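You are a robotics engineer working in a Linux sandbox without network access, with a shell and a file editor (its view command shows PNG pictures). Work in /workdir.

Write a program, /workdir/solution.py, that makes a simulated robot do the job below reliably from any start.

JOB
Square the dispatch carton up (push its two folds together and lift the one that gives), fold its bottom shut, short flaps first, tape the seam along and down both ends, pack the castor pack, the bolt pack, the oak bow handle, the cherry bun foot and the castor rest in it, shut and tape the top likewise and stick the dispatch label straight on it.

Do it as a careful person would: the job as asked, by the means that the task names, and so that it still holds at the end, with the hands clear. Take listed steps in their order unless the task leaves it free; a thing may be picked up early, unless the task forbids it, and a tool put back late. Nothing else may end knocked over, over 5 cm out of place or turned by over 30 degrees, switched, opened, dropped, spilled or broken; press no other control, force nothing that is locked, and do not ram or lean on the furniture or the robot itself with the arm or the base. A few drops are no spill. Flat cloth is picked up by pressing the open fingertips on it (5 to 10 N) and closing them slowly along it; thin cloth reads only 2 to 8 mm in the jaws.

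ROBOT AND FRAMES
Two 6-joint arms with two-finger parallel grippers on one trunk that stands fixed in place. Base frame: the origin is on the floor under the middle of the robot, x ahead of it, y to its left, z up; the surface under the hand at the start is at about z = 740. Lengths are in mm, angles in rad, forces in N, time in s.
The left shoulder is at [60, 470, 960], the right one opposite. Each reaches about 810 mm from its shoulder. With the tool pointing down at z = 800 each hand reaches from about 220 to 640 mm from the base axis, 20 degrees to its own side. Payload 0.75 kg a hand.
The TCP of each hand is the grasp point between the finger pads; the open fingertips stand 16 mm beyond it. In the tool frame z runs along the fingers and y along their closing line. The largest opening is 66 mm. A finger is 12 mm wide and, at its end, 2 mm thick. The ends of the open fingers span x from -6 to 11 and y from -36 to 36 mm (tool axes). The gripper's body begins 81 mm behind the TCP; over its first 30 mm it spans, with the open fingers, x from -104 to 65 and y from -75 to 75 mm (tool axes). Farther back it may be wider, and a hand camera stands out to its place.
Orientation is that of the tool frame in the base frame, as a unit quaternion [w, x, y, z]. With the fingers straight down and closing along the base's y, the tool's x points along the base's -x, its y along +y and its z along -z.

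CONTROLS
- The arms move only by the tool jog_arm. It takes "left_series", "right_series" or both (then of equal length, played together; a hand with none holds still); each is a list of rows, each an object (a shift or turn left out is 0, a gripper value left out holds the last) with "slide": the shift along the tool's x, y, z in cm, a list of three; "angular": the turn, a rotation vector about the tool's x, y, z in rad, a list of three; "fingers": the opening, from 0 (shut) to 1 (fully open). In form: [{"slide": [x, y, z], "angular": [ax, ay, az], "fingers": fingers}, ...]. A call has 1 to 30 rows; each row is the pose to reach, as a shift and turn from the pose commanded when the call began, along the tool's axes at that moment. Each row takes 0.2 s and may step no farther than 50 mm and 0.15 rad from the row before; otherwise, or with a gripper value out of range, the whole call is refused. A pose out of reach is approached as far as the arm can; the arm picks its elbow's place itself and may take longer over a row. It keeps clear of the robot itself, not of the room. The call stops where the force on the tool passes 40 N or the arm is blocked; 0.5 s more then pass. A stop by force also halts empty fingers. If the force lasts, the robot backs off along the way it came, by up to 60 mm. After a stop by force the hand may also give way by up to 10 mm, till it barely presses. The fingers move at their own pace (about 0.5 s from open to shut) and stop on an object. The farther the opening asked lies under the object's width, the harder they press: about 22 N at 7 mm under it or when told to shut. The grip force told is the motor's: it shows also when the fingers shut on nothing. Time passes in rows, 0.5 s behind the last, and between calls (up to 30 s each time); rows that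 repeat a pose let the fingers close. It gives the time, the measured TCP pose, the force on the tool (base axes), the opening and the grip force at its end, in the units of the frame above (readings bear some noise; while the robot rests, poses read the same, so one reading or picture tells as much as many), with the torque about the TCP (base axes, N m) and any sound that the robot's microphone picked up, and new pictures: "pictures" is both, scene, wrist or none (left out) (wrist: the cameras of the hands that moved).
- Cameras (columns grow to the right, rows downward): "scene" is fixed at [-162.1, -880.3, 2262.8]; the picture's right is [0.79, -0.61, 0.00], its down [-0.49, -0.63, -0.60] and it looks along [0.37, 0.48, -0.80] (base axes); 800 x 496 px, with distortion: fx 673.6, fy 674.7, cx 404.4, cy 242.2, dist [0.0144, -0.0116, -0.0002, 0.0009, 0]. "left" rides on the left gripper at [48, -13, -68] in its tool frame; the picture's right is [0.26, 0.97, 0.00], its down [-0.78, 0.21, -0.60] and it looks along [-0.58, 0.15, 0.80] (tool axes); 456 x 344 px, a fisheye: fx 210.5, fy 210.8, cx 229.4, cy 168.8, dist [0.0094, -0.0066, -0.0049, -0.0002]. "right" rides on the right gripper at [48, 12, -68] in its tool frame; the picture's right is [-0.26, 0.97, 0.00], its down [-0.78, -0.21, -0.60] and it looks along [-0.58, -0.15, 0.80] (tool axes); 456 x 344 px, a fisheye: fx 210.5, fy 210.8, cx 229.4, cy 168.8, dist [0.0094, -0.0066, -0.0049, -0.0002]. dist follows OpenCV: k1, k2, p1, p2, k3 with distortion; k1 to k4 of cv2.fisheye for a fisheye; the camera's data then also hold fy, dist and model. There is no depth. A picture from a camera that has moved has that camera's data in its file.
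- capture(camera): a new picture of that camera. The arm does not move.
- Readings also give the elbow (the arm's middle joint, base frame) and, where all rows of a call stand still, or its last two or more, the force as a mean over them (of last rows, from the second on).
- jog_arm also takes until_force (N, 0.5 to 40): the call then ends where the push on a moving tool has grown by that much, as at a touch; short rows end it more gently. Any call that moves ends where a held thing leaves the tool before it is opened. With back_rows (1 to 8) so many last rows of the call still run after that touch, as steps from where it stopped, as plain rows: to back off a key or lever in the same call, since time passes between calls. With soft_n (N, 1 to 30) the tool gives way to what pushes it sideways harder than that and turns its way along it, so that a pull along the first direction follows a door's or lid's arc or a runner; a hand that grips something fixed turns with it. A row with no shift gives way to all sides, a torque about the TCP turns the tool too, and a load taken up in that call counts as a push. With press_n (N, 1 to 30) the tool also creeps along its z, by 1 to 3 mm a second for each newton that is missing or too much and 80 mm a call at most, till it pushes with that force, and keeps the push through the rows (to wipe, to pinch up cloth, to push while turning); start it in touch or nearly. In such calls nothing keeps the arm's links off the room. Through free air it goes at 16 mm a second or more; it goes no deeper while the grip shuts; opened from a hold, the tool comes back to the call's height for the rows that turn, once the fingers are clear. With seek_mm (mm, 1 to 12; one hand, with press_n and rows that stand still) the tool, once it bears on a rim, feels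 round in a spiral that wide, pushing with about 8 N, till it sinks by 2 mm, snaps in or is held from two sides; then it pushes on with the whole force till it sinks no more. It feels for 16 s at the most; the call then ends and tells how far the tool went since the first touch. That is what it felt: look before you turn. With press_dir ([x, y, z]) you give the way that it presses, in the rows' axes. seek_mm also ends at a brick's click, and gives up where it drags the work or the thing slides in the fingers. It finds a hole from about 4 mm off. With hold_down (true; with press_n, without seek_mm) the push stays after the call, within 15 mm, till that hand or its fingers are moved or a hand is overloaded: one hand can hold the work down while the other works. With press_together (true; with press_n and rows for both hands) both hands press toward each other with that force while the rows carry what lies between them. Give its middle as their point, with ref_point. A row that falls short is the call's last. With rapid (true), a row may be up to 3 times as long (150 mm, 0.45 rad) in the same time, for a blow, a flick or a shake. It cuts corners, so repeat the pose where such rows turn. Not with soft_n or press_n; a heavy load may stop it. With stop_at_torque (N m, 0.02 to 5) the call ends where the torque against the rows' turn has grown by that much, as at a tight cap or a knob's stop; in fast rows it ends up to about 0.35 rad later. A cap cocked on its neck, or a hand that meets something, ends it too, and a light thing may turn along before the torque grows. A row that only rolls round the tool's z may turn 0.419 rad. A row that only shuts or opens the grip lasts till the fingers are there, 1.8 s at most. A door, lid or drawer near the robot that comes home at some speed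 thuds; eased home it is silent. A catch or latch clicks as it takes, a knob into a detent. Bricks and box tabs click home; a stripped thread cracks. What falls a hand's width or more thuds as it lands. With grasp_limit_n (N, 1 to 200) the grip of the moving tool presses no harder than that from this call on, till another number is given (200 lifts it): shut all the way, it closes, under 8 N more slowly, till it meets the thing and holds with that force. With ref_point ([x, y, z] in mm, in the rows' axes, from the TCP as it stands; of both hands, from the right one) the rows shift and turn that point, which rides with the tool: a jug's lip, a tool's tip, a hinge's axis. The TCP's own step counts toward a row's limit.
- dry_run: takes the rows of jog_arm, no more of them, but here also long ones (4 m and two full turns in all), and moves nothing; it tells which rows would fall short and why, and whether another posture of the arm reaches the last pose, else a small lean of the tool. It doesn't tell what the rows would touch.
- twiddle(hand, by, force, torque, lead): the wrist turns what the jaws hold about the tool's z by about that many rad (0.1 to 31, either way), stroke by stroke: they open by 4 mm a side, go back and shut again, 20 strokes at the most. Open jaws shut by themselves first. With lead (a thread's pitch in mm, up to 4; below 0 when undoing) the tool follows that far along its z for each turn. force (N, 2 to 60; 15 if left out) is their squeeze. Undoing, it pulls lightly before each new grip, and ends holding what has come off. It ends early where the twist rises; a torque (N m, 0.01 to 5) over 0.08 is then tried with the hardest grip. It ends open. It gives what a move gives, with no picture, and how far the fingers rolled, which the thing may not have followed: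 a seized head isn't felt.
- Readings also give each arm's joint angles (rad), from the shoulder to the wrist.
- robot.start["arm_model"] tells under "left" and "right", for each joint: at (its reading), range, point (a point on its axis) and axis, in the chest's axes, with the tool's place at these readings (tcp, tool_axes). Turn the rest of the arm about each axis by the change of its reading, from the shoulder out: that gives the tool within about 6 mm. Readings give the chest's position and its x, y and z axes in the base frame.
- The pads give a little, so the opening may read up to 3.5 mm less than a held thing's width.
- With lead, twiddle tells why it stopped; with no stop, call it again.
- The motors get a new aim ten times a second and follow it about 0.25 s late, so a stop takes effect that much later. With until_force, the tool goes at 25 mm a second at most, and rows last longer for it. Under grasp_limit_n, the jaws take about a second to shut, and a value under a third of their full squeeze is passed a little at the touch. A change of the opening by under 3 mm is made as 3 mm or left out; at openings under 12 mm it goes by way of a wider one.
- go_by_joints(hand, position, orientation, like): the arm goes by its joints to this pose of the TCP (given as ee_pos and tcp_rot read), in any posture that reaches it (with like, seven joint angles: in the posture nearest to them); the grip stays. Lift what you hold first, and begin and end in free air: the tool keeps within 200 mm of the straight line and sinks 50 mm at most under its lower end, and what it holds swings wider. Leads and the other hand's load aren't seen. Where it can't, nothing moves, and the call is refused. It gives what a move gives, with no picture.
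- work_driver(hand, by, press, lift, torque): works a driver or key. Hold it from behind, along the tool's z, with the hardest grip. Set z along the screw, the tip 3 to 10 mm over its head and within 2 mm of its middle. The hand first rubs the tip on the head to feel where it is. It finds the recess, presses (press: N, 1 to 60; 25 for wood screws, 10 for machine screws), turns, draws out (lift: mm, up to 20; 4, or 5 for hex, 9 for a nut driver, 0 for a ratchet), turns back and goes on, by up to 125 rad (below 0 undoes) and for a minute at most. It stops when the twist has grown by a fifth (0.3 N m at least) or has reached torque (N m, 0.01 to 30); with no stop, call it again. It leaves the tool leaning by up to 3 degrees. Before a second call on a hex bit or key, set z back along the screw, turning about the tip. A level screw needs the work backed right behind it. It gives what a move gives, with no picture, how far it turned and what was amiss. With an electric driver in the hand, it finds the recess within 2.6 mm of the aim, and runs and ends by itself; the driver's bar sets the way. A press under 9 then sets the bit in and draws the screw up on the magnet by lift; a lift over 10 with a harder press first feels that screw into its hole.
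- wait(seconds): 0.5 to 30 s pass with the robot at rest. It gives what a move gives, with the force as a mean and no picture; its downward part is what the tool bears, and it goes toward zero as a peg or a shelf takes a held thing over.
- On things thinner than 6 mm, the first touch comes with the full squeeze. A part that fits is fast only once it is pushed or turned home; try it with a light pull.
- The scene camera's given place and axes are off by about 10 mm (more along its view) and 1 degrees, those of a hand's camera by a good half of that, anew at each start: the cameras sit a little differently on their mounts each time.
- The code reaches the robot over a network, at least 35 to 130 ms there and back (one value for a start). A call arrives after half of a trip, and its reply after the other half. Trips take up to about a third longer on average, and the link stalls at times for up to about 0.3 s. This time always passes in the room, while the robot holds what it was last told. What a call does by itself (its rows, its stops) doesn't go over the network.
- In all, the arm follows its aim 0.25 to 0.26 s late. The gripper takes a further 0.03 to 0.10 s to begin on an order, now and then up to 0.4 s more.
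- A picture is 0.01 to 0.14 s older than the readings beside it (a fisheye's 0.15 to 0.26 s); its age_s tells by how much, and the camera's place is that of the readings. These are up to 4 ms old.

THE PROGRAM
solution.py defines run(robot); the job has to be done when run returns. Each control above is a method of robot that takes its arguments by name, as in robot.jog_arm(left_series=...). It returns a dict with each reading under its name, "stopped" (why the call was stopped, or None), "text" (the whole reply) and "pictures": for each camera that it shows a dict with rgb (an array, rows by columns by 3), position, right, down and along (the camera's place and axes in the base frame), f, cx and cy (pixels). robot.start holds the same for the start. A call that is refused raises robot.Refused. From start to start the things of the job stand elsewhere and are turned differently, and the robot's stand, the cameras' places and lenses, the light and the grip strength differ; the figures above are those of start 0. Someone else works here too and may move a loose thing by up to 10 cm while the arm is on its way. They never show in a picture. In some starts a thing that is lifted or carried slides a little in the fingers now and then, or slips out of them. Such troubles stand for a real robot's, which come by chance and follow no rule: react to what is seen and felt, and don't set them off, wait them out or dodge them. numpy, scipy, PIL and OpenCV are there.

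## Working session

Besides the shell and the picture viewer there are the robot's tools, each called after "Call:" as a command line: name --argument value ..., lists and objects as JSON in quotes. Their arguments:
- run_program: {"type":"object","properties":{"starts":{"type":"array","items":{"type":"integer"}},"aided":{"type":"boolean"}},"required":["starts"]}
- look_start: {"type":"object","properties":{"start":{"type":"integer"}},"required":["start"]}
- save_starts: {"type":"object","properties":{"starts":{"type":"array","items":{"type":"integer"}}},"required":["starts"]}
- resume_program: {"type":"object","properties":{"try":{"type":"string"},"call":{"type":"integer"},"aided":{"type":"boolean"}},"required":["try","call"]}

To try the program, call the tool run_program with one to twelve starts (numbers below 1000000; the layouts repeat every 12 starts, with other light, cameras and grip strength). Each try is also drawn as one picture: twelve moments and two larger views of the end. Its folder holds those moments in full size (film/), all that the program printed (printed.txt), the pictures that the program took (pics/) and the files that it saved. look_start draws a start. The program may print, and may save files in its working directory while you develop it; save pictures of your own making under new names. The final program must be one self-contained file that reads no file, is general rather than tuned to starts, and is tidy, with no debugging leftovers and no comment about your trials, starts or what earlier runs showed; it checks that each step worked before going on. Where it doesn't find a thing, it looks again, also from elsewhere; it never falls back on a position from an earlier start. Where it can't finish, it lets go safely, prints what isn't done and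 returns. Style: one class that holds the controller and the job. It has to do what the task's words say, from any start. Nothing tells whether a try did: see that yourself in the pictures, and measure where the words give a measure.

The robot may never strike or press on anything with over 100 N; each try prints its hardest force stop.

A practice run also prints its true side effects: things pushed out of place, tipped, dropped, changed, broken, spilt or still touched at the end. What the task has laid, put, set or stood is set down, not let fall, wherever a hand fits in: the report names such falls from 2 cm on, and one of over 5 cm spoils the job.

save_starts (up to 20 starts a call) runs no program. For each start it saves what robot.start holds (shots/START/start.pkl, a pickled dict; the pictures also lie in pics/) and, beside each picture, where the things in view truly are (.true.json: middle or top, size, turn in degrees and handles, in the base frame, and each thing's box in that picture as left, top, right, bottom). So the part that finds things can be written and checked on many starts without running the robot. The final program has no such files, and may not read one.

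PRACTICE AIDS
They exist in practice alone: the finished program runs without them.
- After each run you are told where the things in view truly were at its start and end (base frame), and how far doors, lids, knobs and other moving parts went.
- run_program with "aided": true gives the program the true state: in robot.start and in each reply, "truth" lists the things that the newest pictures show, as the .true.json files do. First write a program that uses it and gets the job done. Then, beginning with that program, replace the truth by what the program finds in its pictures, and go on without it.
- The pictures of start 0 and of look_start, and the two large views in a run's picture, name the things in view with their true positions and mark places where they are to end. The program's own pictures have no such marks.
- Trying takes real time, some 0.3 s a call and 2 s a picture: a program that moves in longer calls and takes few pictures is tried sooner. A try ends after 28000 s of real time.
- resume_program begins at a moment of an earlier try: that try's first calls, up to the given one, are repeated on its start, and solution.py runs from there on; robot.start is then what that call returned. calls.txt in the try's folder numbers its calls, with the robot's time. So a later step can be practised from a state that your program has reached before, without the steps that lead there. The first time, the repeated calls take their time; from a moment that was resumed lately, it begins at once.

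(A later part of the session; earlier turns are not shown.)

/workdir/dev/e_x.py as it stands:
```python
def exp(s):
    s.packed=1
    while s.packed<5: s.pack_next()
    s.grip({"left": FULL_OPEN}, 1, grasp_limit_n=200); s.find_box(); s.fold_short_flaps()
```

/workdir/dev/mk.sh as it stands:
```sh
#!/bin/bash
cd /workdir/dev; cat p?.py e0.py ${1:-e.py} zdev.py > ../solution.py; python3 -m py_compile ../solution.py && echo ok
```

```bash
cd /workdir && cat dev/p0.py dev/p1.py
```

```text
"""Square up, tape, pack, close and label a dispatch carton with two soft arms."""
from contextlib import suppress
from typing import NamedTuple

import cv2
import numpy as np
from scipy.ndimage import gaussian_filter, map_coordinates
from scipy.optimize import least_squares
from scipy.spatial.transform import Rotation


# ---------------------------------------------------------------- geometry (mm, degrees)

def vec(*a):
    return np.array(a, float)


def norm(v):
    return float(np.linalg.norm(v))


def unit(v):
    return np.asarray(v, float) / norm(v)


def sind(d):
    return np.sin(np.radians(d))


def cosd(d):
    return np.cos(np.radians(d))


def wrap(a, period=360.0):
    return (a + period / 2) % period - period / 2


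def heading(v):
    return float(np.degrees(np.arctan2(v[1], v[0])))


def rot(v):
    """Rotation matrix of a rotation vector in radians."""
    return cv2.Rodrigues(np.asarray(v, float))[0]


def rotvec(R):
    return Rotation.from_matrix(R).as_rotvec()


def Rx(d):
    return rot([np.radians(d), 0, 0])


def Ry(d):
    return rot([0, np.radians(d), 0])


def Rz(d):
    return rot([0, 0, np.radians(d)])


def axes(z, y):
    """Orientation with this z axis and its y axis as near to y as can be."""
    z = unit(z)
    y = unit(y - z * np.dot(y, z))
    return np.column_stack([np.cross(y, z), y, z])


X, Y, Z = np.eye(3)
DOWN = axes(-Z, Y)
TABLE = 740.0


def leaning(head, lean, roll=0):
    """Tool tipped from straight down toward a heading; at roll 0 its camera is underneath."""
    return Rz(head) @ Ry(-lean) @ DOWN @ Rz(roll)


# ---------------------------------------------------------------- the arms

HANDS = ("left", "right")
SIDE = {"left": 1, "right": -1}
UPPER_ARM, FOREARM, HAND, ELBOW_BEND, TIP = 305.9, 300.0, 200.0, 0.1965, 16.0
FULL_OPEN = 66.0
JOINT_LOW = vec(-3.054, -1.815, 0.3, -3.054, -1.833, -3.054)
JOINT_HIGH = vec(3.054, 1.222, 3.107, 3.054, 2.199, 3.054)
STIFFNESS = vec(72, 250, 227, 70, 160, 22)                  # N m / rad
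FRICTION = np.radians([0.25, 0.6, 0.58, 0.25, 0.18, 0.4])   # lag behind the command
SAG = np.radians([0, 0.13, 0.15, 0.85, 0.5, 0])             # per N m of own weight
FLEX = np.radians([0, 0, 0, 1.1, 0.5, 0])                   # per N m, unseen by the motors
HAND_OUTLINE = np.array([(x, y * s, z) for s in (-1, 1) for x, y, z in (
    (0, 36, 16), (0, 45, -35), (0, 75, -81), (0, 75, -115), (-104, 25, -81), (-104, 25, -125),
    (65, 25, -65), (65, 25, -110), (0, 35, -200))], float)


def shoulder(hand):
    return vec(60, 470 * SIDE[hand], 960)


def forward(hand, q):
    """TCP, tool axes, Jacobian (m, rad) and the joint torques of the arm's own weight."""
    s, base = -SIDE[hand], shoulder(hand)
    waist = rot([0, 0, s * q[0]])
    elbow = base + waist @ rot([0, q[1] + ELBOW_BEND, 0])[:, 2] * UPPER_ARM
    fore = waist @ rot([0, q[1] + q[2], 0])
    wrist = elbow + fore[:, 2] * FOREARM
    rolled = fore @ rot([0, 0, s * q[3]])
    bent = rolled @ rot([0, q[4], 0])
    R = bent @ rot([0, 0, s * q[5]])
    p = wrist + HAND * R[:, 2]
    axis = np.array([s * Z, waist[:, 1], waist[:, 1], s * fore[:, 2], rolled[:, 1], s * R[:, 2]])
    pivot = np.array([base, base, elbow, wrist, wrist, wrist])
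    lever = np.cross(axis, p - pivot) / 1000
    weight = np.zeros(6)
    for newton, place, n in ((8, (base + elbow) / 2, 2), (9, (elbow + wrist) / 2, 3),
                             (9, wrist + 70 * R[:, 2], 6)):
        arm = (place - pivot[:n]) / 1000
        weight[:n] -= newton * (axis[:n, 0] * arm[:, 1] - axis[:n, 1] * arm[:, 0])
    return p, R, np.hstack([lever, axis]).T, weight


def inverse(hand, p, R):
    """Joint angles of both wrist postures; none when the pose is out of reach."""
    s = -SIDE[hand]
    w = p - HAND * R[:, 2] - shoulder(hand)
    d = norm(w)
    if not 60 < d < UPPER_ARM + FOREARM - 0.5:
        return []
    yaw, pitch = np.arctan2(w[1], w[0]), np.arctan2(np.hypot(w[0], w[1]), w[2])
    a = pitch - np.arccos((UPPER_ARM ** 2 + d * d - FOREARM ** 2) / (2 * UPPER_ARM * d))
    b = pitch + np.arccos((FOREARM ** 2 + d * d - UPPER_ARM ** 2) / (2 * FOREARM * d))
    M = (rot([0, 0, yaw]) @ rot([0, b, 0])).T @ R
    bend = np.arccos(np.clip(M[2, 2], -1, 1))
    roll, spin = np.arctan2(M[1, 2], M[0, 2]), np.arctan2(M[2, 1], -M[2, 0])
    return [vec(s * yaw, a - ELBOW_BEND, b - a + ELBOW_BEND, s * wrap(roll + k, 2 * np.pi),
                sign * bend, s * wrap(spin + k, 2 * np.pi)) for sign, k in ((1, 0), (-1, np.pi))]


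def joint_margin(q):
    return float(np.min(np.minimum(q - JOINT_LOW, JOINT_HIGH - q)))


def gap(points, place, bulk):
    """How far points stay from a block on the table: half length, half width and height."""
    return np.max(np.abs((points - vec(*place[:2], TABLE)) @ Rz(place[2])) - bulk, 1).min()


def at_tip(p, R, *rest):
    """Waypoint that puts the fingertips, not the TCP, at p."""
    return (p - TIP * R[:, 2], R, *rest)


# ---------------------------------------------------------------- pictures

def project(cam, points):
    """Pixels of points in a fisheye picture; cam holds the lens, the place p and the axes R."""
    c = (np.asarray(points, float) - cam["p"]) @ cam["R"]
    r = np.hypot(c[..., 0], c[..., 1]) + 1e-9
    t = np.minimum(np.arctan2(r, c[..., 2]), 1.5)
    k, t2 = cam["dist"], t * t
    s = np.where(t < 1.3, t * (1 + t2 * (k[0] + t2 * (k[1] + t2 * (k[2] + t2 * k[3])))), 2 * t) / r
    return np.stack([cam["f"] * s * c[..., 0] + cam["cx"], cam["fy"] * s * c[..., 1] + cam["cy"]], -1)


def sample(image, uv, order=1):
    return map_coordinates(image, [uv[..., 1], uv[..., 0]], order=order, cval=0)


def edge_points(edges, spacing):
    """Points, directions and outward normals along edges (from, to, outward)."""
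    rows = []
    for a, b, out in edges:
        n = max(2, round(norm(b - a) / spacing))
        rows += [(a + (b - a) * (k + 0.5) / n, unit(b - a), out) for k in range(n)]
    return tuple(np.array(rows).transpose(1, 0, 2))


def edge_normals(cam, P, T, N):
    u = project(cam, P)
    t = project(cam, P + T) - u
    n = np.stack([-t[..., 1], t[..., 0]], -1) / (np.linalg.norm(t, axis=-1, keepdims=True) + 1e-9)
    return u, n * np.sign(((project(cam, P + N) - u) * n).sum(-1, keepdims=True))


def find_edges(cam, image, mask, P, T, N, reach, least=12):
    """Where the image falls off most steeply, within reach pixels across each edge point."""
    u, n = edge_normals(cam, P, T, N)
    s = np.arange(-reach - 1.5, reach + 1.6, 0.5)
    uv = u[:, None] + s[None, :, None] * n[:, None]
    v, m = sample(image, uv), sample(mask, uv, 0) > 0
    fall = (v[:, :-4] - v[:, 4:]) * (m[:, :-4] & m[:, 4:])
    s = s[2:-2]
    k = np.clip((fall * (1 - 0.3 * (s / reach) ** 2)).argmax(1), 1, len(s) - 2)
    a, b, c = (fall[np.arange(len(k)), k + d] for d in (-1, 0, 1))
    shift = s[k] + np.clip(0.25 * (a - c) / np.minimum(a - 2 * b + c, -1e-6), -0.5, 0.5)
    seen = m[:, m.shape[1] // 2]
    return u + shift[:, None] * n, n, seen & (b > least) & (a > 0) & (c > 0), seen


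def fill(cam, solids, grow=0):
    """Mask of convex solids, each given by its corners."""
    mask = np.zeros(cam["rgb"].shape[:2], np.uint8)
    k = np.linspace(0, 1, 5)[:, None, None, None]
    for corners in solids:
        corners = np.asarray(corners, float)
        uv = project(cam, corners[None, None] * k + corners[None, :, None] * (1 - k)).reshape(-1, 2)
        cv2.fillConvexPoly(mask, cv2.convexHull(np.round(uv * 8).astype(np.int32)), 1, shift=3)
    return cv2.dilate(mask, np.ones((2 * grow + 1,) * 2, np.uint8)) > 0


def lens_circle(cam):
    v, u = np.indices(cam["rgb"].shape[:2])
    return (np.hypot(u - cam["cx"], v - cam["cy"]) < 1.04 * cam["f"]).astype(float)


def nudged(cam, x):
    """The camera shifted by x[:3] mm and turned by x[3:] mrad."""
    return dict(cam, p=cam["p"] + x[:3], R=rot(x[3:] / 1000) @ cam["R"])


def grid(*ranges):
    return np.stack(np.meshgrid(*ranges, indexing="ij"), -1).reshape(-1, len(ranges))


def contrast(cam, image, mask, P, T, N, step):
    """Mean fall of the image across edge points; P may hold many guesses at once."""
    u, n = edge_normals(cam, P, T, N)
    a, b = u - step * n, u + step * n
    return ((sample(image, a) - sample(image, b)) * sample(mask, a, 0) * sample(mask, b, 0)).mean(-1)


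def resect(cam, image, mask, model, reaches, spread):
    """Camera pose that lays a model's edges on the picture, its information matrix, and the
    share of the edge points in view that agree."""
    P, T, N = model
    x = np.zeros(6)
    for reach in reaches:
        U, n, ok, seen = find_edges(nudged(cam, x), image, mask, P, T, N, reach)
        fit = least_squares(
            lambda x: np.r_[((project(nudged(cam, x), P[ok]) - U[ok]) * n[ok]).sum(1), x / spread * reach / 6],
            x, loss="cauchy", f_scale=reach / 5, max_nfev=15)
        x = fit.x
    J = fit.jac[:-6]
    return nudged(cam, x), J.T @ J, np.sum(np.abs(fit.fun[:-6]) < 1) / max(seen.sum(), 40)


def tinted(rgb, tint, blur=0.6):
    """A picture's channels mixed so that one colour stands out."""
    return gaussian_filter(rgb @ vec(*tint), blur)


def outline(cam, solids, spacing):
    """Points on the silhouette of convex solids: the weights that mix the solids' corners into
    them, their directions and their outward normals."""
    def seen(points):
        local = (points - cam["p"]) @ facing
        return local[:, :2] / np.maximum(local[:, 2:], 1)

    corners, first, hulls, rows = np.vstack(solids), 0, [], []
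    facing = axes(corners.mean(0) - cam["p"], cam["R"][:, 1])
    for solid in solids:
        hull = first + cv2.convexHull(seen(solid).astype(np.float32), returnPoints=False)[:, 0]
        first += len(solid)
        ring = seen(corners[hull])
        out = (np.roll(ring, -1, 0) - ring) @ [[0, -1], [1, 0]]
        out /= np.linalg.norm(out, axis=1, keepdims=True) + 1e-9
        hulls.append((out, (out * ring).sum(1)))
        ahead = spacing / 2
        for a, b, normal in zip(hull, np.roll(hull, -1), out):
            length = norm(corners[b] - corners[a])
            marks = np.arange(ahead, length, spacing)
            rows += [(a, b, mark / length, *normal) for mark in marks]
            ahead += len(marks) * spacing - length
    rows = np.array(rows)
    A, B = np.eye(first)[rows[:, :2].astype(int).T]
    W, N = A + rows[:, 2:3] * (B - A), rows[:, 3:] @ facing[:, :2].T
    free = np.all([(seen(W @ corners + N * step) @ out.T > limit).any(1)
                   for out, limit in hulls for step in (0.2, 5)], 0)
    T = (B - A) @ corners
    return W[free], (T / np.linalg.norm(T, axis=1, keepdims=True))[free], N[free]


def search(cams, model, x, tint, span, turns):
    """Shift and turn a model (x begins with x, y and turn) till its silhouette roughly fits."""
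    shifts = grid(*[np.linspace(-span, span, 13)] * 2, [0])
    images = [tinted(cam["rgb"], tint, 1 + span / 40) for cam in cams]
    best = []
    for turn in turns:
        solids, score = model(x + turn * np.eye(len(x))[2]), 0
        for cam, image in zip(cams, images):
            W, T, N = outline(cam, solids, 6 + span / 5)
            score += contrast(cam, np.minimum(image, 110), cam["mask"], W @ np.vstack(solids) + shifts[:, None],
                              T, N, 2 + span / 15)
        best.append((score.max(), *shifts[score.argmax(), :2], turn))
    return x + np.r_[max(best)[1:], np.zeros(len(x) - 3)]


def fit(cams, model, x, tint, spread, reaches=(8, 4, 3), spacing=7):
    """Parameters that lay a model's silhouette on the pictures, and the share that agrees."""
    images, start = [tinted(cam["rgb"], tint) for cam in cams], x
    for reach in reaches:
        solids, found, count = model(x), [], 0
        for cam, image in zip(cams, images):
            W, T, N = outline(cam, solids, spacing)
            U, n, ok, seen = find_edges(cam, image, cam["mask"], W @ np.vstack(solids), T, N, reach)
            found.append((cam, W[ok], U[ok], n[ok]))
            count += max(seen.sum(), len(W) / 3)

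        def misses(x, found=found):
            corners = np.vstack(model(x))
            return np.concatenate([((project(cam, W @ corners) - U) * n).sum(1) for cam, W, U, n in found])

        x = least_squares(lambda x: np.r_[misses(x), (x - start) / spread], x, loss="cauchy",
                          f_scale=reach / 3, max_nfev=10).x
    slack = [1.2 + 1.5 * cam["f"] / np.linalg.norm(W @ np.vstack(solids) - cam["p"], axis=1) for cam, W, _, _ in found]
    return x, np.sum(np.abs(misses(x)) < np.concatenate(slack)) / count


# ---------------------------------------------------------------- the things

LENGTH, WIDTH, HEIGHT, FLAP, BOARD = 240.0, 170.0, 101.0, 85.0, 3.5
REACH = 136.0                       # from the walls' middle to the edge of a straight flap
CENTRE_HEIGHT = {0: 53.0, 90: 88.5, 180: REACH, 270: 88.5}      # by the roll about the seam
TAN, RED = (1, 0, -1), (1, -1.5, 0)
VIEWS = ((320, 170, 1130, 0), (300, 170, 1010, -70), (340, 120, 1030, -50), (470, 260, 1020, 5),
         (430, 290, 960, 10), (460, 280, 1000, 85), (290, 240, 1150, 105))     # eye and heading
MIDDLE = vec(390, -10, 90)          # x, y and heading of the seam where the carton is turned over
BENCH = vec(420, -80, 136)          # where it is taped
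DESK = vec(417, -69, 135)           # and where it is labelled


def block(a, b, c):
    return grid([-a / 2, a / 2], [-b / 2, b / 2], [0, c])


def lathe(*rings):
    return np.array([(r * cosd(a), r * sind(a), z) for r, z in rings for a in range(0, 360, 15)])


def lying(shape, x, height=TABLE):
    return [solid @ Rz(x[2]).T + vec(x[0], x[1], height) for solid in shape]


class Item(NamedTuple):
    """A thing to pack: its solids, its colour, its width in the fingers, its place in the carton
    (along, across, up from the floor), the hand's lean that keeps it between the short flaps, and
    how far across it is then shoved to make room."""
    name: str
    shape: list
    tint: tuple
    grip: float
    place: tuple
    lean: float = 12
    shoved_to: float = 0

    @property
    def size(self):
        return np.ptp(np.vstack(self.shape), axis=0)

    @property
    def round(self):
        return self.size[0] < 1.2 * self.size[1]


# Tall things stay in the middle, since the short flaps dip into both ends when they are creased.
ITEMS = (Item("castor pack", [block(85, 45, 34)], (-0.7, 1.4, -0.7), 44, (-2, -60, 0)),
         Item("bolt pack", [block(75, 48, 30)], (-1, 0, 1), 47, (-4, 7, 0), 12, -16),
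         Item("oak bow handle", [block(110, 14, 12) + 18 * Z, *(block(16, 16, 18) + s * X for s in (-40, 40))],
              TAN, 14, (-2, 62, 0), 18),
         Item("cherry bun foot", [lathe((20, 0), (27, 10), (27, 20), (22, 38))], (1.3, -2, 0.7), 53, (-1, -12, 30)),
         Item("castor rest", [lathe((25, 0), (24, 19))], (0.25, 0.25, 0), 48, (68, 0, 0), -15))
FLOOR, GENTLE = 7.5, 8              # the carton's inner floor, and a grip that lets nothing shoot out

# The tape gun about the place where it is gripped: ahead, toward the roll's side, and across.
< truncated lines 376-475 >
...lf.lens, self.sent, self.plan, self.goal = {}, {}, {}, {}
        for h in HANDS:
            (p, R), picture = self.read_pose(h), robot.start["pictures"][h]
            u, _, w = np.linalg.svd(R.T @ vec(picture["right"], picture["down"], picture["along"]).T)
            self.lens[h] = R.T @ (vec(*picture["position"]) - p), u @ w
            self.take_as_is(h)
        self.init_job()

    # ------------------------------------------------------------ readings

    def read_pose(self, h):
        w, x, y, z = self.now[h + "_tcp_rot"]
        return vec(*self.now[h + "_ee_pos"]), Rotation.from_quat([x, y, z, w]).as_matrix()

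    def read_joints(self, h):
        told = np.delete(vec(*self.now[h + "_joint angles"]), 2)
        return self.nearest(h, *self.read_pose(h), told, strict=False)

    def joints(self, h):
        q = self.read_joints(h)
        return q + self.offset[h] + FLEX * forward(h, q)[3]

    def pose(self, h):
        """Where the TCP truly is."""
        return forward(h, self.joints(h))[:2]

    def tip(self, h):
        p, R = self.pose(h)
        return p + TIP * R[:, 2]

    def width(self, h):
        return float(self.now[h + "_grip_width"])

    def force(self, h):
        return vec(*self.now[h + "_force"])

    def holds(self, h):
        return len(self.carried[h]) > 0

    def forget_load(self, h):
        self.load[h], self.carried[h], self.contact[h] = None, [], np.zeros(3)

    def on_box(self, point):
        """A point in the standing carton's frame: along the seam, across it and over the rim."""
        return Rz(-self.box[2]) @ (point - vec(*self.box[:2], TABLE + self.rim))

    @property
    def rim(self):
        """Height of the standing carton's upper flaps when they are shut."""
        return CENTRE_HEIGHT[self.roll] + 51

    @property
    def upper(self):
        """Which end of the standing carton is up: 0 the bottom, 1 the top."""
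        return int(self.roll == 0)

    @property
    def solids(self):
        return carton(np.r_[self.box, self.rack], self.roll, self.bends)

    @property
    def bulk(self):
        """Half length, half width and height of the room that the carton takes."""
        if self.roll is None:
            return np.zeros(3)
        return np.abs((np.vstack(self.solids) - vec(*self.box[:2], TABLE)) @ Rz(self.box[2])).max(0)

    # ------------------------------------------------------------ motion

    @staticmethod
    def nearest(h, p, R, q, strict=True):
        found = [q + wrap(k - q, 2 * np.pi) for k in inverse(h, p, R)]
        if found:
            return min(found, key=lambda k: np.abs(k - q).sum())
        if strict:
            raise Trouble(f"the {h} hand cannot reach {np.round(p)}")
        return q

    def take_as_is(self, h):
        """After a stop the robot holds the measured pose: plan on from there."""
        q = self.read_joints(h)
        self.sent[h] = forward(h, q - SAG * forward(h, q)[3])[:2]
        self.plan[h] = self.joints(h)
        opening = self.goal[h][2] if h in self.goal else FULL_OPEN
        self.goal[h] = (*self.pose(h), opening, np.zeros(3))
        self.lead[h] = np.zeros(6)

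    def command(self, h, q, push):
        """The pose to ask for so that the soft joints come to q and the tool pushes so."""
        _, R, J, weight = forward(h, q)
        self.lead[h] = np.clip(self.lead[h] + 3 * (q - self.plan[h]), -FRICTION, FRICTION)
        self.plan[h] = q
        wrench = np.r_[push, np.cross(R @ self.contact[h], push) / 1000]
        if self.load[h]:
            newton, place = self.load[h]
            wrench = wrench + newton * np.r_[Z, np.cross(R @ place, Z) / 1000]
        q = q - self.offset[h] - (FLEX + SAG) * weight + J.T @ wrench / STIFFNESS
        q = np.clip(q + self.lead[h] + self.trim[h], JOINT_LOW + 0.02, JOINT_HIGH - 0.02)
        return forward(h, q)[:2]

    def call(self, name, **args):
        try:
            reply = getattr(self.robot, name)(**args)
        except self.robot.Refused as refusal:
            raise Trouble(f"a move was refused: {refusal}") from refusal
        self.now.update(reply)
        self.heard += (reply.get("heard") or "").split(", ")
        return reply

    def play(self, paths, hold=0, **options):
        """Run rows (p, R, opening, push) of true poses."""
        count = max(len(path) for path in paths.values()) + hold
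        solved = {}
        for h, path in paths.items():
            q, solved[h] = self.plan[h], []
            for way in path + path[-1:] * (count - len(path)):
                q = self.nearest(h, way[0], way[1], q)
                if joint_margin(q - self.offset[h]) < -0.03:
                    raise Trouble(f"the {h} arm cannot turn far enough at {np.round(way[0])}")
                solved[h].append((q, way))
        rows = {h: [] for h in paths}
        last = {h: self.sent[h] for h in paths}
        for k in range(count):
            poses = {h: self.command(h, solved[h][k][0], solved[h][k][1][3]) for h in paths}
            n = max(self.steps(last[h], poses[h], 49, 0.148) for h in paths)
            for h in paths:
                self.goal[h] = solved[h][k][1]
                rows[h] += [(*self.between(last[h], poses[h], (i + 1) / n), self.goal[h][2])
                            for i in range(n)]
            last = poses
        for k in range(0, len(next(iter(rows.values()))), 30):
            series = {}
            for h in paths:
                p0, R0 = self.sent[h]
                series[h + "_series"] = [
                    {"slide": (R0.T @ (p - p0) / 10).tolist(), "angular": rotvec(R0.T @ R).tolist(),
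                     "fingers": float(np.clip(g / FULL_OPEN, 0, 1))} for p, R, g in rows[h][k:k + 30]]
            reply = self.call("jog_arm", **series, **options)
            for h in paths:
                self.sent[h] = rows[h][k:k + 30][-1][:2]
            if reply["stopped"] or "out of reach" in reply["text"]:
                for h in paths:
                    self.take_as_is(h)
                    if f"({h} hand): the held thing left" in reply["text"]:
                        self.forget_load(h)
                raise Trouble(f"a move ended early: {reply['stopped'] or 'the arm fell short'}")
        for h in paths:
            self.plan[h] = self.nearest(h, *self.goal[h][:2], self.joints(h))

    @staticmethod
    def steps(a, b, shift, turn):
        return max(1, int(np.ceil(max(norm(b[0] - a[0]) / shift, norm(rotvec(b[1] @ a[1].T)) / turn))))

    @staticmethod
    def between(a, b, k):
        return a[0] + k * (b[0] - a[0]), rot(k * rotvec(b[1] @ a[1].T)) @ a[1]

    def move(self, ways, step=36, **options):
        """Straight lines through waypoints (p, R, opening, push); the hands keep in step.
        An opening that is left out stays as it is, a push that is left out is none."""
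        paths, last = {h: [] for h in ways}, {h: self.goal[h] for h in ways}
        for k in range(max(len(w) for w in ways.values())):
            ahead = {}
            for h, w in ways.items():
                p, R, g, push = (*w[min(k, len(w) - 1)], None, None)[:4]
                ahead[h] = (vec(*p), R, last[h][2] if g is None else g,
                            np.zeros(3) if push is None else vec(*push))
            n = max(max(self.steps(last[h], ahead[h], step, min(0.12, step / 150)),
                        int(norm(ahead[h][3] - last[h][3]) * 2 / step)) for h in ways)
            for h, (_, _, g, push) in ahead.items():
                paths[h] += [(*self.between(last[h], ahead[h], i / n), g,
                              last[h][3] + (push - last[h][3]) * i / n) for i in range(1, n + 1)]
            last = ahead
        return self.play(paths, **options)

    def give(self, h, way, direction):
        """By how many mm a newton along a direction pushes the hand from a pose."""
        J = forward(h, self.nearest(h, *way[:2], self.plan[h], strict=False))[2][:3]
        return 1000 * norm(J / STIFFNESS @ J.T @ direction)

    def make_up(self, h, along=(1, 1, 0)):
        """Add what the hand has fallen short of its goal to all further commands."""
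        miss = (self.goal[h][0] - self.pose(h)[0]) * along / 1000
        self.trim[h] += np.linalg.lstsq(forward(h, self.plan[h])[2], np.r_[miss, 0, 0, 0], rcond=0.02)[0]

    def posture(self, h, ways):
        """How well the arm can run through poses, the joint angles to begin with, and how far
        the joints then stay from their limits."""
        best, route = (-10.0, None, -9.0), ways[:1]
        for a, b in zip(ways, ways[1:]):
            n = self.steps(a, b, 60, 0.2)
            route += [self.between(a, b, k / n) for k in range(1, n + 1)]
        for first in inverse(h, *ways[0][:2]):
            q, margin = first, 0.25
            for way in route:
                reached = self.nearest(h, way[0], way[1], q, strict=False)
                margin, q = min(margin, joint_margin(reached - self.offset[h]) - 9 * (reached is q)), reached
            merit = margin - 0.3 * (margin < 0) - 0.03 * np.abs(first - self.plan[h]).max() - 0.02 * abs(first[3])
            best = max(best, (merit, first, margin), key=lambda b: b[0])
        return best

    def clearance(self, h, postures):
        """How far a hand and what it carries stay from the carton and the things on the table."""
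        shape = np.vstack([HAND_OUTLINE, *self.carried[h]])
        points = np.vstack([p + shape @ R.T for p, R, _, _ in (forward(h, q) for q in postures)])
        return min(gap(points, self.box, self.bulk), points[:, 2].min() - TABLE - 65)

    def swing(self, ways, hold=0, tries=3):
        """Go through free air, along lines of the joints that arch over what is in the way,
        to each hand's first waypoint, in the posture that suits the further ones."""
        arcs, n = {}, 1
        for h, way in ways.items():
            start, end = self.plan[h], self.posture(h, way)[1]
            if end is None or joint_margin(end - self.offset[h]) < -0.03:
                raise Trouble(f"the {h} hand cannot reach {np.round(way[0][0])}")
            wanted = min(25, self.clearance(h, (start, end)) - 3)
            for arch in np.arange(0, 0.61, 0.1):
                def arc(k, start=start, end=end, arch=arch):
                    return start + (end - start) * k - vec(0, arch, 0, 0, 0, 0) * np.sin(np.pi * k)
                if self.clearance(h, map(arc, np.linspace(0, 1, 16))) > wanted:
                    break
            probe = [forward(h, arc(k / 8)) for k in range(9)]
            n = max(n, int(np.abs(end - start).max() / 0.2) + 1,
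                    *(-(-self.steps(a, b, 44 / 20, 0.135 / 20) * 8 // 20) for a, b in zip(probe, probe[1:])))
            arcs[h] = arc, (*way[0], self.goal[h][2])[2]
        try:
            self.play({h: [(*forward(h, arc(k / n))[:2], opening, np.zeros(3)) for k in range(1, n + 1)]
                       for h, (arc, opening) in arcs.items()}, hold)
        except Trouble:
            # Rows can stall where a wrist is straight; a joint move gets through there.
            if not tries or self.now["stopped"] or min(abs(self.plan[h][4]) for h in ways) > 0.25:
                raise
            for h, (arc, _) in arcs.items():
                self.jump(h, self.plan[h], arc(1)[4])
            self.swing(ways, hold, tries - 1)

    def jump(self, h, q, side=0):
        """The robot's own joint move, which also makes the commanded pose known. A wrist that is
        nearly straight is bent, to the given side."""
        if abs(q[4]) < 0.25:
            q = np.r_[q[:4], np.copysign(0.3, side or q[4]), q[5]]
        p, R = self.command(h, q, np.zeros(3))
        x, y, z, w = Rotation.from_matrix(R).as_quat().tolist()
        reply = self.call("go_by_joints", hand=h, position=p.tolist(), orientation=[w, x, y, z],
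                          like=np.insert(q, 2, 0).tolist())
        self.sent[h], self.goal[h] = (p, R), (*forward(h, q)[:2], self.goal[h][2], np.zeros(3))
        if reply["stopped"]:
            self.take_as_is(h)

    def draw_back(self):
        """Raise both hands out of whatever they are at."""
        for _ in range(3):
            paths = {}
            for h in HANDS:
                self.trim[h] = np.zeros(6)
                self.plan[h] = q = self.joints(h)
                paths[h] = [(*forward(h, q)[:2], self.goal[h][2], np.zeros(3))] * 2
                while paths[h][-1][0][2] < 1090 and len(paths[h]) < 30:
                    p, R, *rest = paths[h][-1]
                    up = self.nearest(h, p + 20 * Z, R, q, strict=False)
                    straight = joint_margin(up) > 0.05 and 0 < np.abs(up - q).max() < 0.2
                    q = up if straight else q - vec(0, 0.05, 0, 0, 0, 0)
                    paths[h].append((*forward(h, q)[:2], *rest))
            with suppress(Trouble):
                self.play(paths)
                break
        for h in HANDS:
            with suppress(Trouble):
                self.jump(h, self.joints(h))

    def stand_aside(self, h):
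        """Turn a raised arm outward, out of the other's way."""
        p, R = self.goal[h][:2]
        turn = Rz(SIDE[h] * max(0, -20 - SIDE[h] * heading(p - shoulder(h))))
        self.swing({h: [(shoulder(h) + turn @ (p - shoulder(h)), turn @ R)]})

    def attempt(self, step, *args):
        """Do a step; where it goes wrong, draw back and look at the carton."""
        try:
            step(*args)
        except Trouble as trouble:
            self.P('  !!', step.__name__, trouble)
            self.draw_back()
            self.find_box()

    def insist(self, step, *args, tries=3):
        """Do a step; where it goes wrong, draw back and begin it anew."""
        for left in reversed(range(tries)):
            try:
                return step(*args)
            except Trouble as trouble:
                self.P('  !!', step.__name__, trouble)
                self.draw_back()
                if not left:
                    raise
                self.find_box()

    def grip(self, openings, rows=3, **options):
        return self.play({h: [(*self.goal[h][:2], g, self.goal[h][3])] * rows
                          for h, g in openings.items()}, **options)

    # ------------------------------------------------------------ cameras

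    def as_view(self, h, picture):
        q = self.read_joints(h)
        return dict({k: picture[k] for k in ("rgb", "f", "fy", "cx", "cy", "dist")},
                    hand=h, q=q + FLEX * forward(h, q)[3], opening=self.width(h), seat=self.lens[h])

    def look(self, h):
        return self.as_view(h, self.call("capture", camera=h)["pictures"][h])

    def view_pose(self, h, target, eye, head, up=10):
        """Tool pose that has the camera at eye, with target a little over the picture's middle
        and the picture's lower edge toward the heading."""
        place, looks = self.lens[h]
        R = axes(target - eye, Rz(head) @ X) @ Rx(-up) @ looks.T
        return eye - R @ place, R
```

```bash
cd /workdir && sed -n 368,447p dev/p0.py; sed -n 1,30p dev/p1.py; cat dev/p8.py
```

```text
         Item("bolt pack", [block(75, 48, 30)], (-1, 0, 1), 47, (-4, 7, 0), 12, -16),
         Item("oak bow handle", [block(110, 14, 12) + 18 * Z, *(block(16, 16, 18) + s * X for s in (-40, 40))],
              TAN, 14, (-2, 62, 0), 18),
         Item("cherry bun foot", [lathe((20, 0), (27, 10), (27, 20), (22, 38))], (1.3, -2, 0.7), 53, (-1, -12, 30)),
         Item("castor rest", [lathe((25, 0), (24, 19))], (0.25, 0.25, 0), 48, (68, 0, 0), -15))
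FLOOR, GENTLE = 7.5, 8              # the carton's inner floor, and a grip that lets nothing shoot out

# The tape gun about the place where it is gripped: ahead, toward the roll's side, and across.
GUN = [lathe((53.8, -22), (53.8, 28.5)) + vec(75, 26, 0), block(127, 19, 34) + vec(-49.5, 0, -17)]
HUB, ROLLER, HANDLE = lathe((38, 20), (38, 21)) + vec(78, 28, 0), vec(180, -33, 0), 22.0
STOCK = np.vstack([grid([-60, 15 - a], [b - 10, 10 - b], [c - 17, 17 - c]) for a, b, c in 5 - 5 * np.eye(3)])
GUN_GRIP = vec(0, 6, 56, 0)         # as gun_in_tool takes it
GUN_OUTLINE = np.array([(u, v, w) for u, v in ((191, -44), (75, 79), (130, 27), (20, 27), (-115, 0))
                        for w in (-29, 29)], float)
LABEL, LABEL_HEIGHT, WHITE = vec(114, 76), 815.0, (0, 0, 0.5)
PINCH, LABEL_ACROSS = 14.0, 43.0    # how far the fingers reach onto it, and its place beside the seam


def gun_solids(x):
    return lying(GUN, x, TABLE + 29)


def label_solids(x):
    return lying([block(*LABEL, 0.5)], x, LABEL_HEIGHT)


def finger_edges():
    edges = []
    for s in (-1, 1):
        edges += [(vec(-1, 33 * s, 16), vec(7, 33 * s, 16), Z)] * 4
        edges += [(vec(-3, 33 * s, 16), vec(-12, 33 * s, -34), -X),
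                  (vec(8, 35 * s, 16), vec(20, 46 * s, -34), vec(1, s, 0))]
    return edge_points(edges, 2.6)


def finger_solids(opening):
    rings = [(17, -4, 9, 3), (-40, -14, 24, 17), (-52, -16, 28, 40), (-85, -20, 28, 40)]
    return [[(x, s * (opening / 2 + y), z) for z, x0, x1, thick in pair for x in (x0, x1) for y in (0, thick)]
            for s in (-1, 1) for pair in zip(rings, rings[1:])]


def flat_edges():
    """Outline of the flat carton about the middle of the wall that it lies on."""
    edges = [(vec(-45, 120, 3.5), vec(45, 120, 3.5), Y), (vec(-45, -290, 12), vec(45, -290, 12), -Y)]
    for s in (-1, 1):
        edges += [(vec(136 * s, -285, 13.5), vec(136 * s, -55, 13.5), s * X),
                  (vec(136 * s, -42, 3.5), vec(136 * s, 115, 3.5), s * X),
                  (vec(55 * s, 118, 3.5), vec(131 * s, 118, 3.5), Y),
                  (vec(55 * s, -288, 13.5), vec(131 * s, -288, 13.5), -Y)]
    return edge_points(edges, 7)


def flat_solids(x):
    """The carton on its front wall: x, y, turn and the angle to which its end walls have risen."""
    rise = vec(-WIDTH * cosd(x[3]), WIDTH * sind(x[3]))
    section = ((119, 0), (119, 7), (-119, 0), rise + (-119, 0), rise + (-119, 7), rise + (119, 7))
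    return lying([np.array([(a, *point) for a in (-REACH, REACH) for point in section])], x)


def carton(x, roll, bends):
    """Solids of the opened carton. x holds x, y, the seam's heading and the angle by which it is
    racked; bends holds the angles of the short and long flaps, of the bottom and of the top."""
    solids = [block(LENGTH + 2 * BOARD, WIDTH + 2 * BOARD, HEIGHT) - HEIGHT / 2 * Z]
    for end, (short, long) in zip((-1, 1), bends):
        flaps = (block(BOARD, WIDTH - 4, FLAP) @ Ry(short) + vec((LENGTH + BOARD) / 2, 0, 47),
                 block(LENGTH - 4, BOARD, FLAP) @ Rx(-long) + vec(0, (WIDTH + BOARD) / 2, 51))
        solids += [flap * (side, side, end) for flap in flaps for side in (-1, 1)]
    shape = Rz(x[2]) @ Rx(roll) @ (np.eye(3) + sind(x[3]) * np.outer(X, Y))
    return [solid @ shape.T + vec(x[0], x[1], TABLE + CENTRE_HEIGHT[roll]) for solid in solids]


def placed(model, p, R):
    P, T, N = model
    return P @ R.T + p, T @ R.T, N @ R.T


class Trouble(Exception):
    """A step could not be done."""


class CartonJob:
    """The controller of both arms and the job that they do."""

    def __init__(self, robot):
        self.robot = robot
        self.now = dict(robot.start)
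        self.offset = {h: np.zeros(6) for h in HANDS}     # joint zeros, rad
        self.mount = {h: np.zeros(6) for h in HANDS}      # camera mount errors, mm and mrad
        self.lead = {h: np.zeros(6) for h in HANDS}       # friction that is being made up for
        self.trim = {h: np.zeros(6) for h in HANDS}
        self.load = {h: None for h in HANDS}              # weight in N and its place in the tool
        self.carried = {h: [] for h in HANDS}             # outline of the load, in the tool
        self.contact = {h: np.zeros(3) for h in HANDS}    # where in the tool a push acts
        self.box = vec(440, -40, 90)                      # x, y and heading of the carton's seam
        self.rack = 0.0                                   # by how much it is out of square
        self.roll = None                                  # about the seam; 0 is upright, None flat
        self.bends = np.zeros((2, 2))                     # bottom and top: short and long flaps
        self.former = None                                # roll and bends before an unchecked step
        self.flat = None                                  # the carton's pose while it is flat
        self.gun = self.gun_grip = None                   # the gun's roller in the tool, and its seat
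        self.gun_rest = self.gun_park = None              # poses: where it belongs, where it waits
        self.label_roll = 0                               # of the hand that holds the label
        self.label_laid = False
        self.spots = {}                                   # where the items were last seen
        self.packed = 0                                   # how many of them are in the carton
        self.heard = []                                   # the sounds so far
        self.flaws = []                                   # what has not been done properly
        self.lens, self.sent, self.plan, self.goal = {}, {}, {}, {}
        for h in HANDS:
            (p, R), picture = self.read_pose(h), robot.start["pictures"][h]

    # ------------------------------------------------------------ the job

    def shut(self):
        """Fold the upper end of the standing carton shut, short flaps first."""
        self.insist(self.fold_short_flaps)
        self.insist(self.fold_long_flaps)

    def lay_tape(self):
        self.return_gun()
        self.bring_to(BENCH)
        self.take_gun()
        self.find_box()
        if not self.is_at(BENCH, 40):
            raise Trouble("the carton has moved")
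        self.tape()

    def return_gun(self):
        if not self.gun_rest:
            return
        if self.width("right") < HANDLE / 2 or not self.holds("right"):
            self.forget_load("right")
            self.take_gun()
        self.put_gun_back()

    def seal(self):
        """Tape the upper end, and go over it again where that has left gaps."""
        for _ in range(3):
            self.insist(self.lay_tape, tries=4)
            self.insist(self.return_gun)
            if not self.insist(self.bare_spots):
                return
            self.P('  !! bare')
        self.flaws.append(f"the tape on the {('bottom', 'top')[self.upper]} has gaps")

    def close_bottom(self):
        self.turn_to(180)
        self.shut()

    def turn_over(self):
        self.bring_to(MIDDLE)
        self.turn_to(0)

    def put_label_on(self):
        if not self.holds("right"):
            self.bring_to(DESK)
        if not self.label_laid:
            if not self.holds("right"):
                self.take_label()
            self.find_box()
            self.lay_label()
        self.rub_label()
        return self.label_skew()

    def label(self):
        if self.insist(self.put_label_on) > 8:
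            self.flaws.append("the label lies askew")

    def let_go(self):
        """Put down what the hands hold, as well as can be, and take them clear."""
        self.draw_back()
        try:
            if self.gun_rest and self.width("right") > HANDLE / 2:
                self.put_gun_back()
            if self.holds("left"):
                sole, R = self.carried["left"].mean(0), leaning(0, 12)
                ways = [(vec(400, 330, TABLE + up) - R @ sole, R) for up in (150, 0)]
                self.swing({"left": ways})
                self.move({"left": ways[1:]}, step=10)
            self.grip({h: FULL_OPEN for h in HANDS})
        except Trouble:
            pass
        self.draw_back()

    def run(self):
        steps = (("square the carton up", self.square_up), ("fold its bottom shut", self.close_bottom),
                 ("tape the bottom", self.seal), ("stand it upright", self.turn_over), ("pack it", self.pack),
                 ("fold its top shut", self.shut), ("tape the top", self.seal), ("label it", self.label))
        for k, (_, step) in enumerate(steps):
            try:
                step()
            except Trouble as trouble:
                self.let_go()
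                self.flaws.append(f"stopped because {trouble}; still to do: {', '.join(s for s, _ in steps[k:])}")
                break
        print(f"Not done: {'; '.join(self.flaws)}." if self.flaws else "The carton is packed, taped and labelled.")
```

```bash
cd /workdir && cat dev/p4.py; grep -n "def finger" -A8 dev/p?.py | head -40
```

```text
    # ------------------------------------------------------------ carrying the carton

    def both(self, *ways, **options):
        """Move through waypoints that are each given for the same hands."""
        return self.move({h: [w[h] for w in ways] for h in ways[0]}, **options)

    def carry(self, stages, spot, tilt, opening, bearing=110, force=7):
        """Press both hands on the end walls, at a spot (across, up), and take the carton through
        stages (middle, heading, roll about the seam, push downward). The hands turn with the
        carton, but not beyond a bearing."""
        def hand(h, spin, stage, force=0, out=0, up=0):
            middle, head, roll, down = stage
            a, b, c = (Rz(head) @ Rx(roll)).T
            inward = -SIDE[h] * a
            R = axes(inward * cosd(tilt) + c * sind(tilt), spin * np.cross(c, inward))
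            R = Rz(min(0, bearing - head)) @ R
            tip = middle - inward * (LENGTH / 2 + 3 + out) + spot[0] * b + spot[1] * c + up * Z
            return at_tip(tip, R, opening, force * inward - down * Z)

        def route(h, spin):
            return [hand(h, spin, stages[0], out=35, up=50)] + [hand(h, spin, stage) for stage in stages]

        def merit(h, spin):
            lowest = min((p + HAND_OUTLINE @ R.T)[:, 2].min() for p, R, *_ in route(h, spin))
            return self.posture(h, route(h, spin))[0] + min(0, lowest - TABLE - 55) / 100

        def hands(stage, **how):
            return {h: hand(h, spins[h], stage, **how) for h in HANDS}

        spins = {h: max((1, -1), key=lambda spin: merit(h, spin)) for h in HANDS}
        self.swing({h: route(h, spins[h]) for h in HANDS})
        self.both(hands(stages[0], out=20))
        self.both(hands(stages[0]), hands(stages[0], force=force), step=10)
        if (abs(norm((self.tip("left") - self.tip("right"))[:2]) - LENGTH - 2 * BOARD) > 16
                or max(self.pose(h)[0][2] - self.goal[h][0][2] for h in HANDS) > 20):
            raise Trouble("the hands did not meet the carton's ends")
        if stages[-1][2] != self.roll:
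            self.expect(stages[-1][2] % 360)
        self.both(*[hands(stage, force=force) for stage in stages[1:-1]], step=25)
        self.both(hands(stages[-1], force=force), step=8)
        self.box = vec(*stages[-1][0][:2], stages[-1][1])
        self.both(hands(stages[-1]), hands(stages[-1], out=15), hands(stages[-1], out=30, up=40), step=15)

    def blend(self, place, k, height):
        """Middle and heading of the carton a part of the way to another place."""
        x, y, head = self.box + k * (place - self.box)
        return vec(x, y, TABLE + height), head

    def tumble(self):
        """Tip the carton a quarter turn away from the robot, over an edge that stays on the
        table, and bring it back to MIDDLE."""
        start = self.roll
        edge, spot, tilt = {90: (vec(0, -88, REACH), (52, 0), 8), 180: (vec(0, 88, REACH), (-52, 0), 8),
                            270: (vec(0, 88, -53), (-52, 42), -14)}[start]
        pivot = vec(440, MIDDLE[1], TABLE)
        arc = [(pivot - Rz(90) @ Rx(roll) @ edge, 90, roll) for roll in range(start, start + 91, 10)]
        before, after = arc[0][0][2] - TABLE, arc[-1][0][2] - TABLE
        stages = [(*self.blend(vec(*arc[0][0][:2], 90), k, before + up), start, 0)
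                  for k, up in ((0, 0), (0, 8), (0.5, 8), (1, 8))]
        stages += [(*stage, 1.5) for stage in arc]
        stages += [(vec(x, MIDDLE[1], TABLE + after + up), 90, start + 90, 0)
                   for x, up in ((arc[-1][0][0], 6), (MIDDLE[0], 6), (MIDDLE[0], 0))]
        self.carry(stages, spot, tilt, 44)
        self.find_box()

    def turn_to(self, roll):
        for _ in range(6):
            if self.roll == roll:
                return
            self.insist(self.tumble)
        raise Trouble("the carton could not be turned over")

    def shift(self, place, bearing):
        """Slide the standing carton to another place."""
        spot, tilt = (-22, 8) if self.roll else (38, -14)
        stages = [(*self.blend(place, k, CENTRE_HEIGHT[self.roll] + up), self.roll, 0)
                  for k, up in ((0, 0), (0, 8), (0.33, 8), (0.67, 8), (1, 8), (1, 0))]
        self.carry(stages, (0, spot), tilt, 0, bearing)
        self.find_box()

    def is_at(self, place, slack=20):
        return norm(self.box[:2] - place[:2]) < slack and abs(self.box[2] - place[2]) < slack / 2.5

    def bring_to(self, place):
        for bearing in (110, 110, 100, 90, 90, 110):
            if not self.is_at(place):
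                self.attempt(self.shift, place, bearing)
        if not self.is_at(place):
            raise Trouble("the carton could not be moved")

    # ------------------------------------------------------------ flaps

    def finger(self, point, R, opening=0, push=(0, 0, 0)):
        """Fingertips at a point of the standing carton's frame (along, across, up)."""
        S = Rz(self.box[2])
        return at_tip(vec(*self.box[:2], TABLE) + S @ vec(*point), S @ R, opening, S @ vec(*push))

    def fold_short_flaps(self):
        """Take both short flaps well past level, so that they spring back to it."""
        def at(angle, out=0, up=0, force=1):
            radius = np.interp(angle, [0, 90], [60, 48])
            along = LENGTH / 2 - radius * sind(angle) + 6 * cosd(angle) + out
            high = self.rim - 4 + radius * cosd(angle) + 6 * sind(angle) + up
            push = force * min(3.5, angle / 14)
            lean = np.interp(angle, [0, 90, 140, 160], [42, 32, 15, 3])
            return {h: self.finger((SIDE[h] * along, 0, high), leaning(90 + 90 * SIDE[h], lean, -135 * SIDE[h]), 0,
                                   (-SIDE[h] * push * cosd(angle), 0, -push * sind(angle))) for h in HANDS}

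        self.bring_to(MIDDLE)
        ways = [at(0, 35)] + [at(angle) for angle in range(0, 161, 10)]
        self.swing({h: [w[h] for w in ways] for h in HANDS})
        self.both(*ways[1:], step=15)
        self.call("wait", seconds=6)
        depth = max(self.on_box(self.tip(h))[2] for h in HANDS)
        self.show('140 depth %.0f' % depth)
        self.both(at(115, force=0.5), at(90, 0, 10, 0), at(90, 20, 35, 0), at(90, 90, 110, 0), step=25)
        self.bends[self.upper, 0] = 89
        if not self.find_box() or depth > -25:
            raise Trouble("the short flaps were not creased")

    def fold_long_flaps(self):
        """The right hand holds the carton by one long flap while the left creases the other, and
        the left holds it down while the right creases its own."""
        def at(h, inward, up, angle=0, push=0):
            R = leaning(-90, 35, 90) if h == "right" else Rx(18) @ leaning(180, 30)
            return self.finger((SIDE[h] * 18, SIDE[h] * (inward - WIDTH / 2), self.rim + up), R, 0,
                               push * vec(0, SIDE[h] * cosd(angle), -sind(angle)))

        def hold(up, opening):
            return self.finger((-25, WIDTH / 2 + 2, self.rim + 58 + up), leaning(0, 0, 180), opening)

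        def crease(h):
            for way in ((8, 66, 10, 3), (28, 64, 27, 3.7), (45, 53, 45, 3.7), (57, 38, 60, 3.7), (61, 22, 75, 4)):
                self.move({h: [at(h, *way)]}, step=15)
                self.make_up(h)
            self.move({h: [at(h, 60, 6, 90, 5), at(h, 60, 5, 90, 11)]}, step=10)
            self.show('flat %.0f' % self.on_box(self.tip(h))[2])
            if not -12 < self.on_box(self.tip(h))[2] < 16:
                raise Trouble("a long flap did not come down flat")

        self.bring_to(BENCH)
        self.swing({"left": [at("left", -30, 125), at("left", 60, 5)], "right": [hold(70, 50), at("right", 60, 5)]})
        self.move({"left": [at("left", -25, 66)], "right": [hold(0, 50)]})
        self.grip({"right": 0}, 4)
        self.expect(self.roll, self.upper, (89, 52))
        crease("left")
        self.move({"right": [hold(0, 30)] * 2 + [hold(50, 30)] * 3 + [at("right", -35, 110), at("right", -25, 66)]})
        crease("right")
        self.call("wait", seconds=3)
        self.trim = {h: np.zeros(6) for h in HANDS}
        self.move({h: [at(h, 55, 10, 90, 3), at(h, 35, 45), at(h, 0, 110)] for h in HANDS}, step=20)
        if not self.find_box():
            raise Trouble("the long flaps were not creased")

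dev/p0.py:394:def finger_edges():
dev/p0.py-395-    edges = []
dev/p0.py-396-    for s in (-1, 1):
dev/p0.py-397-        edges += [(vec(-1, 33 * s, 16), vec(7, 33 * s, 16), Z)] * 4
dev/p0.py-398-        edges += [(vec(-3, 33 * s, 16), vec(-12, 33 * s, -34), -X),
dev/p0.py-399-                  (vec(8, 35 * s, 16), vec(20, 46 * s, -34), vec(1, s, 0))]
dev/p0.py-400-    return edge_points(edges, 2.6)
dev/p0.py-401-
dev/p0.py-402-
dev/p0.py:403:def finger_solids(opening):
dev/p0.py-404-    rings = [(17, -4, 9, 3), (-40, -14, 24, 17), (-52, -16, 28, 40), (-85, -20, 28, 40)]
dev/p0.py-405-    return [[(x, s * (opening / 2 + y), z) for z, x0, x1, thick in pair for x in (x0, x1) for y in (0, thick)]
dev/p0.py-406-            for s in (-1, 1) for pair in zip(rings, rings[1:])]
dev/p0.py-407-
dev/p0.py-408-
dev/p0.py-409-def flat_edges():
dev/p0.py-410-    """Outline of the flat carton about the middle of the wall that it lies on."""
dev/p0.py-411-    edges = [(vec(-45, 120, 3.5), vec(45, 120, 3.5), Y), (vec(-45, -290, 12), vec(45, -290, 12), -Y)]
--
dev/p4.py:94:    def finger(self, point, R, opening=0, push=(0, 0, 0)):
dev/p4.py-95-        """Fingertips at a point of the standing carton's frame (along, across, up)."""
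dev/p4.py-96-        S = Rz(self.box[2])
dev/p4.py-97-        return at_tip(vec(*self.box[:2], TABLE) + S @ vec(*point), S @ R, opening, S @ vec(*push))
dev/p4.py-98-
dev/p4.py-99-    def fold_short_flaps(self):
dev/p4.py-100-        """Take both short flaps well past level, so that they spring back to it."""
dev/p4.py-101-        def at(angle, out=0, up=0, force=1):
dev/p4.py-102-            radius = np.interp(angle, [0, 90], [60, 48])
```

```bash
cd /workdir && sh dev/mk.sh e_x.py && python3 dev/mock.py runs/088_start44 207 2>&1 | tail -20
```

```text
ok
real 1 s, sim 550 s
```

Call:
resume_program --try "088_start44" --call 207 --aided true

```text
start 44: the program ran to its end; ended at 593 s after 94 calls; force stops 0; side effects: none; picture: runs/090_start44/film.png
truly, at the start (base frame, mm): dispatch carton middle [440.0, 41.0, 742.0], turned -77.0 degrees; castor pack middle [655.0, 288.0, 757.0], turned 87.0 degrees; dispatch carton inside top [396.0, 31.0, 828.0], turned -77.0 degrees; bolt pack middle [538.0, 231.0, 755.0], turned -165.0 degrees; oak bow handle middle [416.0, 266.0, 755.0], turned 16.0 degrees; cherry bun foot middle [507.0, 446.0, 759.0], turned 22.0 degrees; castor rest middle [401.0, 347.0, 749.0], turned -48.0 degrees; dispatch label middle [547.0, -513.0, 815.0], turned -88.0 degrees; dispatch carton left bottom flap middle [344.0, 55.0, 749.0], turned to 0.0 degrees (shut 90.0, open 0.0); dispatch carton left wall middle [432.0, 75.0, 749.0], turned to 2.0 degrees (shut 90.0, open 0.0); dispatch carton front bottom flap middle [348.0, 20.0, 742.0], turned to 0.0 degrees (shut 90.0, open 0.0); dispatch carton left top flap middle [520.0, 96.0, 749.0], turned to 0.0 degrees (shut 90.0, open 0.0); dispatch carton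 back bottom flap middle [387.0, -146.0, 752.0], turned to 0.0 degrees (shut 90.0, open 0.0); dispatch carton front top flap middle [531.0, 62.0, 742.0], turned to 0.0 degrees (shut 90.0, open 0.0); dispatch carton right bottom flap middle [398.0, -179.0, 745.0], turned to -0.0 degrees (shut 90.0, open 0.0); dispatch carton back wall middle [478.0, -124.0, 752.0], turned to 178.0 degrees (shut 90.0, open 0.0)
truly, at the end (base frame, mm): dispatch carton middle [481.0, -10.0, 792.0], turned -91.0 degrees; castor pack middle [455.0, -12.0, 764.0], turned 87.0 degrees; bolt pack middle [409.0, -17.0, 760.0], turned 87.0 degrees; oak bow handle middle [360.0, -6.0, 755.0], turned 95.0 degrees; cherry bun foot middle [407.0, -8.0, 794.0], turned -68.0 degrees; castor rest middle [394.0, 57.0, 757.0], turned -117.0 degrees; dispatch label middle [547.0, -513.0, 815.0], turned -88.0 degrees; dispatch carton left top flap middle [396.0, 68.0, 840.0], turned to 88.3 degrees (shut 90.0, open 0.0); dispatch carton right top flap middle [392.0, -89.0, 841.0], turned to 88.2 degrees (shut 90.0, open 0.0); dispatch carton back top flap middle [306.0, -10.0, 886.0], turned to -1.0 degrees (shut 90.0, open 0.0); dispatch carton front top flap middle [480.0, -10.0, 886.0], turned to 0.5 degrees (shut 90.0, open 0.0); dispatch carton left wall middle [396.0, 111.0, 792.0], turned to 88.8 degrees (shut 90.0, open 0.0); dispatch carton right wall middle [391.0, -132.0, 792.0], turned to 88.8 degrees (shut 90.0, open 0.0); dispatch carton back wall middle [307.0, -10.0, 792.0], turned to 91.2 degrees (shut 90.0, open 0.0); dispatch carton left bottom flap middle [396.0, 68.0, 745.0], turned to 89.8 degrees (shut 90.0, open 0.0); dispatch carton right bottom flap middle [392.0, -89.0,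 745.0], turned to 89.8 degrees (shut 90.0, open 0.0)
truly, parts that move: dispatch carton left bottom flap turns from 90 (shut) to 0 (open) degrees: 0 at the start, 0 to 147.6 on the way, 89.8 at the end; dispatch carton left wall turns from 90 (shut) to 0 (open) degrees: 2 at the start, 2 to 135 on the way, 88.8 at the end; dispatch carton front bottom flap turns from 90 (shut) to 0 (open) degrees: 0 at the start, -0.1 to 90.3 on the way, 90 at the end; dispatch carton left top flap turns from 90 (shut) to 0 (open) degrees: 0 at the start, 0 to 147.1 on the way, 88.3 at the end; dispatch carton back bottom flap turns from 90 (shut) to 0 (open) degrees: 0 at the start, 0 to 90.3 on the way, 90 at the end; dispatch carton front top flap turns from 90 (shut) to 0 (open) degrees: 0 at the start, 0 to 3.8 on the way, 0.5 at the end; dispatch carton right bottom flap turns from 90 (shut) to 0 (open) degrees: -0 at the start, -1.1 to 147.4 on the way, 89.8 at the end; dispatch carton back wall turns from 90 (shut) to 0 (open) degrees: 178 at the start, 45 to 178 on the way, 91.2 at the end
```

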